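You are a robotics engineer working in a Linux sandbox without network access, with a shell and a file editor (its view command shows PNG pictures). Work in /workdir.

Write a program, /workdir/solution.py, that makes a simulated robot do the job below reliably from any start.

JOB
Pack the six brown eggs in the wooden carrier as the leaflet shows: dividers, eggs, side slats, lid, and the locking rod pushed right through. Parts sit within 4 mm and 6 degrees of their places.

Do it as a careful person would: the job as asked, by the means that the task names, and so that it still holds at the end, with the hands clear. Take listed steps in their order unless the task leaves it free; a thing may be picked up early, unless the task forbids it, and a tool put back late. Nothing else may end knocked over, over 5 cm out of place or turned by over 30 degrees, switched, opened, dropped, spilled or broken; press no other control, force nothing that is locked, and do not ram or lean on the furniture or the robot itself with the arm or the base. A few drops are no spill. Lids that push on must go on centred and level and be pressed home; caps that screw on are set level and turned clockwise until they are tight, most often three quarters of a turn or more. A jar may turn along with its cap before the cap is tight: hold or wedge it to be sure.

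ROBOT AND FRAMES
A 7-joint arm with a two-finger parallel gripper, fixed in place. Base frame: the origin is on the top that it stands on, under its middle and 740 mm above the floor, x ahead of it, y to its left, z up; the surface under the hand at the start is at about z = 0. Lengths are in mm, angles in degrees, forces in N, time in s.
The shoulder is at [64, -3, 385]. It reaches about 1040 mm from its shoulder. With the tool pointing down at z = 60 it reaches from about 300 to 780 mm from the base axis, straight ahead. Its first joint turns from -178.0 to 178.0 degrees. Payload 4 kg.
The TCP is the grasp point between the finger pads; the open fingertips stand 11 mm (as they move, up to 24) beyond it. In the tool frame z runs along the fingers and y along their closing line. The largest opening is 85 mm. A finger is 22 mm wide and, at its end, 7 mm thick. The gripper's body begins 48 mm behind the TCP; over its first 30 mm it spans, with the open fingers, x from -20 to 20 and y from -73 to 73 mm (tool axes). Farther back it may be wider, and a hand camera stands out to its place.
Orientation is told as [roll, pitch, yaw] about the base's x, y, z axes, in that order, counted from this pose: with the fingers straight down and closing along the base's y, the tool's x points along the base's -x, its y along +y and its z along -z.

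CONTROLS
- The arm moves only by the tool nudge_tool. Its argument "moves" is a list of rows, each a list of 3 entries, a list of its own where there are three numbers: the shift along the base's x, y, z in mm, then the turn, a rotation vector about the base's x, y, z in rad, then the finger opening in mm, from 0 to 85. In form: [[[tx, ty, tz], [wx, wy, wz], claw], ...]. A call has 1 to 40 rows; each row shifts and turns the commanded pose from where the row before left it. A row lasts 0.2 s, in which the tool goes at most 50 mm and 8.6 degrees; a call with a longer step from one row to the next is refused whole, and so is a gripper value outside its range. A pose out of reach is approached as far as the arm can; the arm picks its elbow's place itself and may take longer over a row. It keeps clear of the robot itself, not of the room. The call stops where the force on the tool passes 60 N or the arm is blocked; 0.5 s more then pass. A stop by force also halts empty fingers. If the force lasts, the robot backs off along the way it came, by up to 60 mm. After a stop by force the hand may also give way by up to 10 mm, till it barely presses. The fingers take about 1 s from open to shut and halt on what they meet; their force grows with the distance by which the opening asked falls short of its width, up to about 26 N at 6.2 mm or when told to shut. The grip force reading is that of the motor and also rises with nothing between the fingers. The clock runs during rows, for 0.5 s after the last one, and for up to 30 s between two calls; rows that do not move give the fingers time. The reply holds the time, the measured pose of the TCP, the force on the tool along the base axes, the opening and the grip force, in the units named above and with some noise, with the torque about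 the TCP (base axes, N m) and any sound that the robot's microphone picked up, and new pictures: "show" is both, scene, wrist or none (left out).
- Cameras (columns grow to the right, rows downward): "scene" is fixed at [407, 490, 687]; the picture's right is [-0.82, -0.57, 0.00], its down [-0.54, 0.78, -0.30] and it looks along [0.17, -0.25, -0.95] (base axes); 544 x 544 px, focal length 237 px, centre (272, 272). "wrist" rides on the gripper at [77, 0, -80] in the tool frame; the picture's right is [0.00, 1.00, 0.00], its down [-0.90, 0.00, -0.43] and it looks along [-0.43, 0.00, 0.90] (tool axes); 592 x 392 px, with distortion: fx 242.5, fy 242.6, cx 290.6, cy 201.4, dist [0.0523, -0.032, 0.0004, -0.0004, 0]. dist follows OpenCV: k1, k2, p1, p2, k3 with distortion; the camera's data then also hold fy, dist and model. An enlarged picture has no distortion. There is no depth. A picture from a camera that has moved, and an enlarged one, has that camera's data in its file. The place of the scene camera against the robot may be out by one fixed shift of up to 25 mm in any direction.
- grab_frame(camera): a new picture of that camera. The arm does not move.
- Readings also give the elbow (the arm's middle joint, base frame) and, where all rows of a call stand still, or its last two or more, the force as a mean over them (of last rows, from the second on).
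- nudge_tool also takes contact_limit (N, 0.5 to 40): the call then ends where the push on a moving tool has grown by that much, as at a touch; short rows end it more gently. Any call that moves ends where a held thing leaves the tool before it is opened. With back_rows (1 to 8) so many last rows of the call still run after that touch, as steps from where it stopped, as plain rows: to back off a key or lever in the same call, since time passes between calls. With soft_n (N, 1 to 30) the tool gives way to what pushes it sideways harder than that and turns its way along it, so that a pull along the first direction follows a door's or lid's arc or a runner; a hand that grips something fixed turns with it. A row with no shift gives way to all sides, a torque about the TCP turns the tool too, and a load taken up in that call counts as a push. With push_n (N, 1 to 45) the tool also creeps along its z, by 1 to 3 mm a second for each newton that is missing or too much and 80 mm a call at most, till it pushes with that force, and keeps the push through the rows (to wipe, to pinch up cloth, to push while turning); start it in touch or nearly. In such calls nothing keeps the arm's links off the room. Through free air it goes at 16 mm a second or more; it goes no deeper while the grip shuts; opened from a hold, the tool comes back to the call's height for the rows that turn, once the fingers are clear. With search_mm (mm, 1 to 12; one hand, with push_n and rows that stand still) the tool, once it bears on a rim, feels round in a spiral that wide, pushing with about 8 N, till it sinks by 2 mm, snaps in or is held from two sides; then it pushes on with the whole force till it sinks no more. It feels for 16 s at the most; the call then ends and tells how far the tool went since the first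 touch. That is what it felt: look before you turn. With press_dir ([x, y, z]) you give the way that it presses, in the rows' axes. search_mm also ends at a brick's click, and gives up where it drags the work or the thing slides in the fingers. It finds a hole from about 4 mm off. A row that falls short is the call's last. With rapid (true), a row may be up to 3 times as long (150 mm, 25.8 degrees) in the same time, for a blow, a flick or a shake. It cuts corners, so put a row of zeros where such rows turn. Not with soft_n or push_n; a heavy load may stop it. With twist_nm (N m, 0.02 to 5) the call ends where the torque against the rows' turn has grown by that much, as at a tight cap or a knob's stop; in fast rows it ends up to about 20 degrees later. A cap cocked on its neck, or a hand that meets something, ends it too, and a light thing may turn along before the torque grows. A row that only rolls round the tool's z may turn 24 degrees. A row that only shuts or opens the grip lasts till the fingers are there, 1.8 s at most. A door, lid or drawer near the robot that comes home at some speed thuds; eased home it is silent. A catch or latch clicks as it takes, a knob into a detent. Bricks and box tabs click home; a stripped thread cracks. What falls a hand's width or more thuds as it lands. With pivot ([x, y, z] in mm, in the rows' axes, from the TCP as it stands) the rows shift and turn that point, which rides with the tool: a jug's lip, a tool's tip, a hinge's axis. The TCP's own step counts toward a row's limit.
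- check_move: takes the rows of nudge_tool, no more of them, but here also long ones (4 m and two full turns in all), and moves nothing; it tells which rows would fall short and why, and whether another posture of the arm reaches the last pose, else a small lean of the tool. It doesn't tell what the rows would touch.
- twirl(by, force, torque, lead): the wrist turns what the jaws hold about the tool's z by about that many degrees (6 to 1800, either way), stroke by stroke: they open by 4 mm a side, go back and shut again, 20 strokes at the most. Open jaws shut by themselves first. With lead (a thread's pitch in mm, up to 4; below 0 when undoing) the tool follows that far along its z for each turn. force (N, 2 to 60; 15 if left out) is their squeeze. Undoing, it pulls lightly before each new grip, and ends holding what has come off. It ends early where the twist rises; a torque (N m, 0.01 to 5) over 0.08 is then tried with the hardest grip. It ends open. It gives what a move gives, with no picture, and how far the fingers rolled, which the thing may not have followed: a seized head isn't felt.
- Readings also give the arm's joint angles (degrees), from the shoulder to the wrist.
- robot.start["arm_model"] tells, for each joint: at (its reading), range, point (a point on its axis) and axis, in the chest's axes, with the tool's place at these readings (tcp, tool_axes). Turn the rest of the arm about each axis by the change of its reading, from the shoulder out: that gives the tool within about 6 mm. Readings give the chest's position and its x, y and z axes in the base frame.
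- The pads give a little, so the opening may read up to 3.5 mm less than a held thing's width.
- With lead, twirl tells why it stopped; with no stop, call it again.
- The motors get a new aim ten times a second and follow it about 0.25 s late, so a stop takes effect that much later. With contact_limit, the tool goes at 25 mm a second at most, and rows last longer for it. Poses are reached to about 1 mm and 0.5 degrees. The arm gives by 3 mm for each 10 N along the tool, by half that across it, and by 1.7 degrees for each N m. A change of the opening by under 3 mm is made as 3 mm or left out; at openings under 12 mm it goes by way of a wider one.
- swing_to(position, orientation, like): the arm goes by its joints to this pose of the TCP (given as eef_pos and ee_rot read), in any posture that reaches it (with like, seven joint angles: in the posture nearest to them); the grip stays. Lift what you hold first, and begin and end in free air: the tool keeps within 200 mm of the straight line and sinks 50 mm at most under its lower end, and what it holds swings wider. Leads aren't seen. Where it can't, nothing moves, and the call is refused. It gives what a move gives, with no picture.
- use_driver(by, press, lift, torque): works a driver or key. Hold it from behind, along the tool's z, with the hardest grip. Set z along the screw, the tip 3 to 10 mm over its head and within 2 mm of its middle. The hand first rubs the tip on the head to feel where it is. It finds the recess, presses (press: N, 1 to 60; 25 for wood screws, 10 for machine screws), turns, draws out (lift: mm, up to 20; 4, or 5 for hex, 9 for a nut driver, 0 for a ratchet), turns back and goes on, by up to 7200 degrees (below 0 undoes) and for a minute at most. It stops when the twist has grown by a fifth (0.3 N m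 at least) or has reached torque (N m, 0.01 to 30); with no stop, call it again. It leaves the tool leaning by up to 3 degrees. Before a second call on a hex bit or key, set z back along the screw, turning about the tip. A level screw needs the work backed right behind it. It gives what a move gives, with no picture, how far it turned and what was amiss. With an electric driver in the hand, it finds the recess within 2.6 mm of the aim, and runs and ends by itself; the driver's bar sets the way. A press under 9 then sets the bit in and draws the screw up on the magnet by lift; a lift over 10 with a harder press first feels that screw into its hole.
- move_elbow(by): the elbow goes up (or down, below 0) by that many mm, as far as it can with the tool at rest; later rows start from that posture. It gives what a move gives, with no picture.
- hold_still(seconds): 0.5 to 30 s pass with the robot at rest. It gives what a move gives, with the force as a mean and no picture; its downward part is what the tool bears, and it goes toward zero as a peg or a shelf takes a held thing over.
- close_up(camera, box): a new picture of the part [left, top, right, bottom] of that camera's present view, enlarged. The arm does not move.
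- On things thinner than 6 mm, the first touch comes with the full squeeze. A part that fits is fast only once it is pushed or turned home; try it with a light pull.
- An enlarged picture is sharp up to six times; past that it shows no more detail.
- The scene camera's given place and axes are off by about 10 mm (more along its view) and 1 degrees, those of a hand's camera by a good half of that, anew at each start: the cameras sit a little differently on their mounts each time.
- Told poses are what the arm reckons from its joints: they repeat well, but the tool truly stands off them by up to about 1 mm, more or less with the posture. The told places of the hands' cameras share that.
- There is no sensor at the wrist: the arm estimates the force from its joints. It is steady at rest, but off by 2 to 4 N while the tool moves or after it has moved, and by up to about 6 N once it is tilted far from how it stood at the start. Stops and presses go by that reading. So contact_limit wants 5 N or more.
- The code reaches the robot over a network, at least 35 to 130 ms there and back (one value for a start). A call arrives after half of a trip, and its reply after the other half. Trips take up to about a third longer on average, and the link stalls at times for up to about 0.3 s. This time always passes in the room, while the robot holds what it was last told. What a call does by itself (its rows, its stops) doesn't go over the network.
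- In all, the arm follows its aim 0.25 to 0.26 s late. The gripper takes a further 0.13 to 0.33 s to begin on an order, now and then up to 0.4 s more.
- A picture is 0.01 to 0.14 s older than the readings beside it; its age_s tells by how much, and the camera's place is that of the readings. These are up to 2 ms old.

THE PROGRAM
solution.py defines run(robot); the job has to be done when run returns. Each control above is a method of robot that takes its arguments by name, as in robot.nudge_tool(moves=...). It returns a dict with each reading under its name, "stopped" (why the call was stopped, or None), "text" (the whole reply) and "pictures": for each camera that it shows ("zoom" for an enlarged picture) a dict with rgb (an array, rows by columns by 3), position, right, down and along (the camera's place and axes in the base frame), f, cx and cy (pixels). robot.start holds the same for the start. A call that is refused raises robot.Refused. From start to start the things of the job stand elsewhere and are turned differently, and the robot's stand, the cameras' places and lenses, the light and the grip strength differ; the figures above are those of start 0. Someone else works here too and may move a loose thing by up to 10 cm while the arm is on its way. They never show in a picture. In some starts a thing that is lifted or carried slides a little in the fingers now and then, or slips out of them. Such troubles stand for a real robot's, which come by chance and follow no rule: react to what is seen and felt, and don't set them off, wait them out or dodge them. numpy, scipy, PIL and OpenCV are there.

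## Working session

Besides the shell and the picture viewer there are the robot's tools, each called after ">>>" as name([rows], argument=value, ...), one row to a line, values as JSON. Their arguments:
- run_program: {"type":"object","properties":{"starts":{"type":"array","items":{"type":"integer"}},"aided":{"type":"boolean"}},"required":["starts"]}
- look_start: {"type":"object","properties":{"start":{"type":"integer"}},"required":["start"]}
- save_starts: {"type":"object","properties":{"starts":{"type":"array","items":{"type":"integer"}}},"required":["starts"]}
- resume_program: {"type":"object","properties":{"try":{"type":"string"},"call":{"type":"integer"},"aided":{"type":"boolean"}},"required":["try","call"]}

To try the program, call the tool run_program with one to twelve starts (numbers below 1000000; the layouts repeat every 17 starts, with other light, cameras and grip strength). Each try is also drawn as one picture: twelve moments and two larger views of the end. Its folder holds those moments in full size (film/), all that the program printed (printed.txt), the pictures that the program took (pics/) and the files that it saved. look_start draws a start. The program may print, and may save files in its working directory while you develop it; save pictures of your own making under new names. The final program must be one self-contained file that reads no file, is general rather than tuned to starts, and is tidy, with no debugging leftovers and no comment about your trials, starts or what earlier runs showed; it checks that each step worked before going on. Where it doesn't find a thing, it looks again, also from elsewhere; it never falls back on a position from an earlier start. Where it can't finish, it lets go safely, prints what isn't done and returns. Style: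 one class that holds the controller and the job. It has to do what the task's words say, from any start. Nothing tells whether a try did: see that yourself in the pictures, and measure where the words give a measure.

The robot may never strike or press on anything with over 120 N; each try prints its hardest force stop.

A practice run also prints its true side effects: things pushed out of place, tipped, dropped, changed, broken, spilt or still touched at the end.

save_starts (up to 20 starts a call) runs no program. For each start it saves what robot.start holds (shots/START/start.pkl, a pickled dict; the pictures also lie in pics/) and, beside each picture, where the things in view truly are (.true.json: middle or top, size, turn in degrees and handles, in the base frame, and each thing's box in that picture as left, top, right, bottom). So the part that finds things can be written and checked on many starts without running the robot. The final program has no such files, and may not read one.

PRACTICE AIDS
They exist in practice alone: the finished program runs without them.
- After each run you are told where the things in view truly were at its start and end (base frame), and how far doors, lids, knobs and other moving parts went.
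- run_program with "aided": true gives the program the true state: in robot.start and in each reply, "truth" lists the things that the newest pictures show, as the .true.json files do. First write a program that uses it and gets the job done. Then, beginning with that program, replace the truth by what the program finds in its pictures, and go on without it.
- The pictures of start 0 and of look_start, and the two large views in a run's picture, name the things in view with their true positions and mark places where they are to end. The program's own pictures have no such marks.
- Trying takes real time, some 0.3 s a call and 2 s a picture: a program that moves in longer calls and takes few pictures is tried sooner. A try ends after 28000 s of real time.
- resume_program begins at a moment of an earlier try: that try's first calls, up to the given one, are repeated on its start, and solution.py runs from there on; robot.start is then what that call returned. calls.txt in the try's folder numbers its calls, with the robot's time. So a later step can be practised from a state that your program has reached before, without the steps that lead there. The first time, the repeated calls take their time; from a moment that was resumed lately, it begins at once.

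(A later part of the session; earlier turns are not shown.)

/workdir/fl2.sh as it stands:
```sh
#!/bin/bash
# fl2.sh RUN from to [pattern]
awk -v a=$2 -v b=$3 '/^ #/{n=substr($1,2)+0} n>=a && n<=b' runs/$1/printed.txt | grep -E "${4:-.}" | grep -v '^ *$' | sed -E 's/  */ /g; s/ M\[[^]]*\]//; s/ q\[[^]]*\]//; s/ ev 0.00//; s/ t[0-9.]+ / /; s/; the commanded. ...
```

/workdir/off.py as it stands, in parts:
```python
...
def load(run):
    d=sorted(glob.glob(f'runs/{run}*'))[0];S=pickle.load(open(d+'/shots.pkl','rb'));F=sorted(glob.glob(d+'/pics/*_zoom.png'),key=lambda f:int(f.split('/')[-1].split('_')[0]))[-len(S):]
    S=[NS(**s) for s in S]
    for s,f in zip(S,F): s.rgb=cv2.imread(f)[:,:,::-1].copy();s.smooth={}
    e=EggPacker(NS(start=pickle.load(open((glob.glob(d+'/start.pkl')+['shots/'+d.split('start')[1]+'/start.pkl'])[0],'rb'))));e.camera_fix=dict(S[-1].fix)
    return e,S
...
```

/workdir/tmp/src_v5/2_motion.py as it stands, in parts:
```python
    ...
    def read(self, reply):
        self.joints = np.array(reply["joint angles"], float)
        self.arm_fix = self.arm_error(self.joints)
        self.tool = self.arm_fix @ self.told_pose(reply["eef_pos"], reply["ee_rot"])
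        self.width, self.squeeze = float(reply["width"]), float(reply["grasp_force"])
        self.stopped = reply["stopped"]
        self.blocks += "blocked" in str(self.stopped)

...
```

```bash
cd /workdir && ./fl2.sh 042_start156 129 136 '.' 130; awk '/^ #/{n=substr($1,2)+0} n>=131 && n<=143' runs/042_start142/printed.txt | grep -E '^ #|REFUSED' | sed -E 's/  */ /g; s/ M\[[^]]*\]//; s/ F\[[^]]*\]//; s/, /,/g; s/(\.[0-9])[0-9]+/\1/g' | cut -c1-200
```

```text
 #129 nudge p[379.7,-161.2,43.8] r[-0.2,22.0,-147.4] F[0.2,3.7,-0.4] w24.0 g0.1 
 #130 nudge p[379.6,-161.2,43.8] r[-0.2,22.0,-147.4] F[0.2,3.5,-0.6] w4.0 g26.2 
 #131 nudge p[379.5,-161.4,83.2] r[-0.2,22.0,-147.4] F[0.3,0.9,-1.4] w4.0 g26.7 
 #132 nudge p[379.7,-161.2,195.2] r[-0.2,21.9,-147.4] F[1.5,1.2,-0.6] w4.0 g26.5 
 #133 nudge p[442.9,-36.9,194.2] r[-0.2,22.0,-147.4] F[-1.8,1.0,0.0] w4.0 g26.5 
 #134 swing p[484.5,-12.4,192.1] r[-0.1,21.8,-169.2] F[0.1,1.8,-1.6] w0.0 g23.9 the held thing left the tool
Trouble with the short divider: the arm was stopped on its way (the held thing left the tool
 #135 nudge p[484.4,-12.4,192.0] r[-0.1,21.8,-169.2] F[0.1,2.1,-1.5] w10.0 g0.1 
 #136 nudge p[469.5,-16.1,229.4] r[-0.1,21.8,-169.2] F[-0.8,2.0,-1.2] w10.0 g0.1 
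 #131 nudge t256.4 p[345.3,-164.3,83.9] r[-0.1,22.0,-154.7] w4.0 g31.2 q[-11,58,55,139,-97,66,170] 
 #132 nudge t258.5 p[345.9,-164.4,194.6] r[-0.1,22.0,-154.7] w4.0 g31.6 q[-1,38,69,136,-72,61,149] 
 #133 nudge t261.5 p[415.4,-47.5,194.2] r[-0.1,22.0,-154.7] w4.0 g31.4 q[26,36,68,138,-82,53,129] 
 #134 swing t263.2 p[415.7,-47.4,194.8] r[0.0,22.0,-154.7] w4.0 g31.4 q[15,27,48,138,-81,37,126] 
 #135 swing t264.9 p[414.8,-47.9,194.5] r[0.0,22.0,-154.7] w4.0 g31.5 q[-1,22,25,138,-78,26,122] 
 #136 swing t266.5 p[415.3,-47.6,194.6] r[-0.1,22.1,-154.8] w4.0 g30.9 q[-17,21,5,137,-74,18,117] 
REFUSED swing_to {'position': [470.3,-19.8,194.7],'orientation': [-0.0,22.1,179.5],'like': [-3.7,23.6,0.0,132.8,-41.6,1.9,44.6 it found no way there; nothing moved
 #138 nudge t268.3 p[470.8,-20.1,194.6] r[0.2,22.3,179.6] w4.0 g31.1 q[5,23,11,133,-80,6,83] 
 #139 swing t274.0 p[473.7,-15.2,195.2] r[0.1,22.0,176.8] w4.0 g31.0 q[-1,23,1,132,6,2,-7] 
 #140 swing t276.9 p[475.7,-11.0,194.9] r[0.1,22.0,173.7] w4.0 g31.0 q[0,24,0,131,44,3,-50] 
 #141 swing t278.8 p[479.2,-2.0,194.5] r[-0.1,21.9,168.3] w4.0 g30.7 q[4,24,0,130,56,6,-70] 
 #142 swing t281.4 p[448.6,65.8,195.3] r[-0.1,22.0,136.5] w4.0 g31.3 q[26,26,2,125,46,27,-110] 
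```

```bash
cd /workdir && ./fl2.sh 042_start144 672 732 '.' 150 | grep -v "swing" | head -90; python3 - <<'EOF'
import pickle
S=pickle.load(open("runs/042_start144/shots.pkl","rb"))
last=None
for sh in S:
    if sh['call']>570:
        e=sorted((t['centre'][:2],t["tilt"]) for t in sh["truth"] if t["name"]=="brown egg")
        e=[b for a,b in e]
        if e!=last: print(sh['call'],sh['camera'],e)
        last=e
EOF
```

```text
 #673 nudge p[500.5,29.4,114.9] r[0.2,-2.1,-156.5] F[-0.8,0.0,-1.2] w4.8 g35.7 
 #674 nudge p[500.7,29.2,114.9] r[0.2,-2.0,-156.4] F[0.6,-0.3,-0.9] w4.8 g36.3 
 settle 2 [[-0.1,0.2,-0.0],[-0.1,0.0,0.3]]
 #675 nudge p[503.1,29.7,108.5] r[0.1,-2.1,-155.9] F[2.0,1.0,-0.8] w4.8 g36.0 
 #676 nudge p[502.4,29.7,103.5] r[0.1,-2.2,-155.9] F[-0.5,-0.2,-1.4] w4.8 g36.6 
 #677 nudge p[502.6,29.9,99.5] r[0.2,-2.1,-156.4] F[0.1,-0.1,-1.1] w4.8 g35.8 
 TRUTH side slat [495,27,77] 24.0 2
 fit carrier [228,229,230] see_carrier sup 0.8 d[0.2 0.2 -0.0 0.0 -0.0 0.0] -> [470.0 81.4 -0.0 23.7 -0.0 0.0] 
 fit slat [228,229,230] see_held sup 0.9 d[-0.0 -0.1 -0.0 0.0 0.0 -0. ] -> [494.3 26.4 62.1 23.6 2. -0.1] hand [-7.9 -0.1 -37.9 0.0 -0.0 -0. ]
 fit slat [228,229,230] see_held sup 0.9 d[-0.0 -0.1 -0.3 0. 0.1 0. ] -> [494.3 26.4 61.9 23.6 2.1 -0.1] hand [-7.9 -0.1 -38.2 0. 0.1 0. ]
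 fit slat [228,229] see_held sup 0.8 d[-0.0 -0.1 -0. 0. 0. -0. ] -> [494.3 26.4 62.2 23.6 1.9 -0.1] hand [-7.9 -0.1 -37.9 0. -0.0 -0. ]
 #681 nudge p[501.0,29.5,78.2] r[0.2,-0.2,-156.3] F[-0.3,-0.7,0.1] w4.8 g36.0 
 #682 nudge p[501.0,29.5,78.1] r[0.2,-0.2,-156.3] F[-0.5,-0.4,0.0] w14.0 g0.1 
 #683 nudge p[501.6,29.6,117.6] r[0.2,-0.2,-156.3] F[0.7,-0.6,-1.8] w14.0 g0.1 
 #684 nudge p[501.4,29.8,195.0] r[0.2,-0.1,-156.3] F[-0.9,-0.6,-0.3] w14.0 g0.0 
 TRUTH side slat [494,27,56] 24.0 0
 fit carrier [231,232] see_carrier sup 0.7 d[0.0 -0.4 0.0 0.0 0. -0. ] -> [470.2 81.1 0.0 23.8 0. -0. ] 
 fit slat [231,232] check_seated sup 0.9 ev 0.9 d[1.1 0.2 -0.1 -0.0 0.0 -0.0] -> [495.4 27.0 40.8 23.7 0.0 -0.0] 
RESULT slat [1.1 0.2 -0.1 -0.0 0.0 -0.0] call 691
FIND lid 0
 #692 nudge p[421.2,58.4,208.5] r[0.0,25.0,-156.3] F[-1.1,1.3,-2.5] w36.1 g0.1 
 #701 nudge p[625.6,389.5,165.9] r[0.1,0.1,111.2] F[-0.1,0.2,-0.3] w36.1 g0.1 
 fit lid [233] approach sup 0.9 ev 0.8 d[-0.2 0.1 -0.9 -0.0 0.0 0.0] -> [625.4 390.3 1.3 21.2 0.0 0.0] 
 #703 nudge p[625.3,389.4,84.9] r[0.1,0.1,111.2] F[-2.1,1.4,-1.5] w36.1 g0.0 
 fit lid [234] approach sup 0.9 ev 0.8 d[0.0 -0.0 -0.3 0.0 0.0 0.0] -> [625.4 390.3 0.9 21.2 0.0 0.0] 
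 #705 nudge p[625.7,389.9,57.1] r[0.1,0.1,111.2] F[-0.5,1.0,-1.6] w36.1 g0.0 
 settle 1 [[-0.0,0.0,0.5]]
 #706 nudge p[625.6,389.8,34.5] r[0.1,0.1,111.2] F[-0.7,-0.6,-0.1] w36.1 g0.1 
 #707 nudge p[625.7,389.8,34.7] r[0.0,0.1,111.2] F[-0.2,-0.5,-0.4] w16.1 g28.5 
 #708 nudge p[625.7,389.7,64.7] r[0.1,0.1,111.2] F[-0.5,-0.1,-2.7] w16.1 g28.2 
 #709 nudge p[625.4,390.0,194.7] r[0.1,0.1,111.2] F[-0.5,0.6,-1.3] w16.1 g28.0 
 TRUTH carrier lid [470,81,175] 24.0 0
 fit carrier [235,236,237] see_carrier sup 0.9 d[-0.0 -0.1 -0.0 -0.0 -0. 0. ] -> [470.2 81. -0.0 23.7 -0. 0. ] 
 fit lid [235,236,237] see_held sup 0.9 d[0.3 0.3 -0.2 -0.0 0.0 0.0] -> [470.2 81.0 160.0 23.8 0.0 -0.1] hand [-0.3 0.3 -34.4 89.9 0.0 0.1]
 fit lid [235,236,237] see_held sup 0.9 d[0.2 0.3 -0.2 -0.0 0.0 0.1] -> [470.2 80.9 160.0 23.9 0.0 -0.0] hand [-0.3 0.2 -34.4 89.9 0.0 0.2]
 fit lid [235,236] see_held sup 0.9 d[0.3 0.2 -0.3 -0.0 0.0 -0. ] -> [470.3 80.9 159.9 23.8 0.1 -0.2 ] hand [-0.2 0.3 -34.5 89.9 0.0 0.0]
 #716 nudge p[469.9,79.5,170.2] r[0.1,0.4,113.9] F[-0.2,1.5,-1.6] w16.1 g28.5 
 TRUTH carrier lid [470,80,151] 24.0 0
 fit carrier [238,239,240] see_carrier sup 0.9 d[-0.1 -0.2 -0.0 -0. -0. 0. ] -> [470.2 80.6 -0.0 23.7 -0. 0. ] 
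 fit lid [238,239,240] see_held sup 0.9 d[0.2 0.1 -0.0 -0.0 0.0 0.1] -> [470.0 80.2 135.9 23.9 0.0 -0.1] hand [-0.4 0.2 -34.5 89.9 0.0 0.2]
 fit lid [238,239,240] see_held sup 0.9 d[0.1 0.0 -0.0 -0.0 0. 0.2] -> [469.9 80.1 135.9 23.9 0.0 -0.0] hand [-0.3 0.1 -34.6 89.9 0. 0.3]
 fit lid [238,239] see_held sup 0.8 d[0.0 -0.1 -0.1 -0.0 -0.1 0.1] -> [469.9 79.9 135.8 23.8 -0.0 -0.1] hand [-0.1 0.0 -34.6 89.9 -0.1 0.2 ]
 #720 nudge p[470.3,80.0,164.6] r[0.1,0.4,113.9] F[0.7,1.3,-2.1] w16.1 g28.1 
 #721 nudge p[470.1,80.0,163.8] r[0.1,0.4,113.9] F[0.1,0.7,-2.1] w16.1 g28.0 
 settle 2 [[0.3,-0.1,-0.6],[0.0,-0.1,-0.4]]
 #722 nudge p[470.2,80.3,106.6] r[0.1,0.3,113.9] F[0.9,0.4,1.8] w16.1 g28.5 
 #723 nudge p[470.3,80.2,106.6] r[0.1,0.3,113.9] F[0.3,0.1,-1.3] w36.3 g0.0 
 #724 nudge p[470.3,79.9,145.5] r[0.1,0.3,113.9] F[0.9,0.9,-1.2] w36.3 g0.1 
 #725 nudge p[470.2,80.2,195.0] r[0.1,0.3,113.9] F[0.2,-0.8,-1.6] w36.3 g0.2 
 TRUTH brown egg [429,31,35] 58.0 3
 TRUTH brown egg [406,83,35] 68.0 7
 TRUTH brown egg [459,107,35] 62.0 3
 TRUTH brown egg [512,130,35] 65.0 6
 TRUTH carrier lid [470,81,87] 24.0 0
 fit carrier [241,242] see_carrier sup 0.8 d[0.4 0.5 -0.0 -0.1 0. 0. ] -> [470.4 81.3 -0.0 23.6 0. 0. ] 
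 fit lid [241,242] check_seated sup 0.8 ev 0.7 d[-0.5 -0.3 0.3 0.2 0.0 0.1] -> [470.1 80.8 72.6 23.8 0.0 0.1] 
RESULT lid [-0.5 -0.3 0.3 0.2 0.0 0.1] call 729
FIND rod 0
 #730 nudge p[447.8,129.1,208.3] r[-0.3,25.1,113.8] F[0.2,-1.3,-2.2] w25.3 g0.1 
571 wrist [4, 2, 0, 1, 1, 3]
635 wrist [4, 2, 0, 1, 2, 3]
678 wrist [4, 2, 0, 1, 3, 3]
728 wrist [7, 3, 3, 2, 6, 4]
```

```bash
cd /workdir && cat > tmp/lt2.py <<'EOF'
import pickle,sys,glob,re,numpy as np
for d in sorted(x for a in sys.argv[1:] for x in glob.glob(f"runs/{a}_start*")):
    txt=open(d+"/printed.txt").read()
    R=[(k,int(c)) for k,c in re.findall(r'RESULT (\w+) .* call (\d+)',txt)]
    if not any(k=='lid' for k,c in R): continue
    egg=max(c for k,c in R if k=='egg'); sl=[c for k,c in R if k=='slat']; lid=[c for k,c in R if k=='lid'][0]
    S=pickle.load(open(d+"/shots.pkl","rb"))
    ph={}
    for sh in S:
        c=sh['call']
        if c<egg-6: continue
        p=0 if c<sl[0]-14 else 1 if c<lid-8 else 2 if c<lid+45 else 3
        for t in sh['truth']:
            if t['name']=='brown egg':
                key=next((k for k in ph if np.hypot(k[0]-t['centre'][0],k[1]-t['centre'][1])<25),tuple(t['centre'][:2]))
                ph.setdefault(key,['.']*4)[p]=str(t['tilt'])
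    print(d[5:],' '.join(''.join(v) if all(len(x)==1 for x in v) else '/'.join(v) for k,v in sorted(ph.items())))
EOF
python3 tmp/lt2.py 034 036 037 038 039 042
```

```text
034_start114 2222 1111 2223 1111 1111 3333
034_start121 2333 1222 1111 1111 0000 1111
034_start122 0111 1111 2222 1111 2222 2222
034_start123 2222 1111 2333 1111 0001 3333
034_start124 2223 3444 1112 1112 0000 2333
034_start126 1223 1112 1223 3335 0002 1101
036_start115 2222 0000 1111 4444 1111 0001
036_start120 1334 1223 3444 1222 3333 2333
036_start126 2333 1111 1111 1111 1111 0111
036_start127 2223 2333 1222 0111 0222 1222
036_start128 2333 3333 3333 2222 1111 1111
036_start55 1111 1222 1111 1222 2333 3222
037_start129 2222 2222 1111 1111 0111 1111
037_start130 3333 2333 0000 3333 2222 1111
037_start131 1111 2222 1111 4111 2333 2222
037_start132 2222 2222 1222 2222 0111 0111
037_start133 3333 1111 0111 2333 2222 1111
037_start134 1111 1222 4444 2333 2222 3333
037_start135 3333 2222 0000 0111 2222 1111
037_start136 1111 2222 1111 0111 0111 1111
037_start137 0000 1111 3444 1222 3333 2222
037_start138 4444 3333 2222 4444 1000 1111
038_start132 1111 1111 0111 1111 1111 3333
038_start139 1111 1111 2223 2222 1000 1222
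038_start140 3334 3333 2222 1111 0111 3333
038_start141 1111 2222 1111 2222 3333 3333
039_start115 2222 2222 3333 2222 1111 0111
039_start142 3333 2222 1222 0000 0111 2333
039_start143 1111 1000 0111 1111 1222 1000
039_start144 1111 2222 1112 1111 3333 3333
039_start145 3333 3333 1112 1111 1111 1111
039_start146 2222 2222 2222 1111 0111 1111
039_start147 3334 3444 1112 3222 3333 2222
039_start149 2222 1222 0001 3333 1111 1222
042_start142 2222 1111 2222 2222 1111 2333
042_start144 4477 2233 0033 1122 1366 3344
042_start148 3333 1111 0001 2111 0111 2222
042_start150 1222 3222 1111 0111 1111 2222
042_start151 1112 1112 3334 1111 1112 1222
042_start152 3333 2333 1111 0011 2333 0111
042_start153 2222 3333 1111 0000 1111 1111
042_start154 3333 2222 4444 0000 0333 1112
042_start155 3333 2223 0011 2223 1111 1111
042_start156 1111 1111 1111 2333 1110 3333
```

```bash
cd /workdir && cat mk.sh && wc -l src/*.py && diff -r src tmp/src_v5 && echo same; ls runs | tail -5
```

```text
#!/bin/bash
cat src/[0-9]*.py "$@" > solution.py && python3 -m py_compile solution.py
   328 src/1_head.py
   227 src/2_motion.py
   260 src/3_vision.py
   251 src/4_find.py
   804 src/5_job.py
  1870 total
same
042_start152
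042_start153
042_start154
042_start155
042_start156
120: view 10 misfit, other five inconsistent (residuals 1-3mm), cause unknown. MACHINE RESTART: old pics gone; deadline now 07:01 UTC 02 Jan
```

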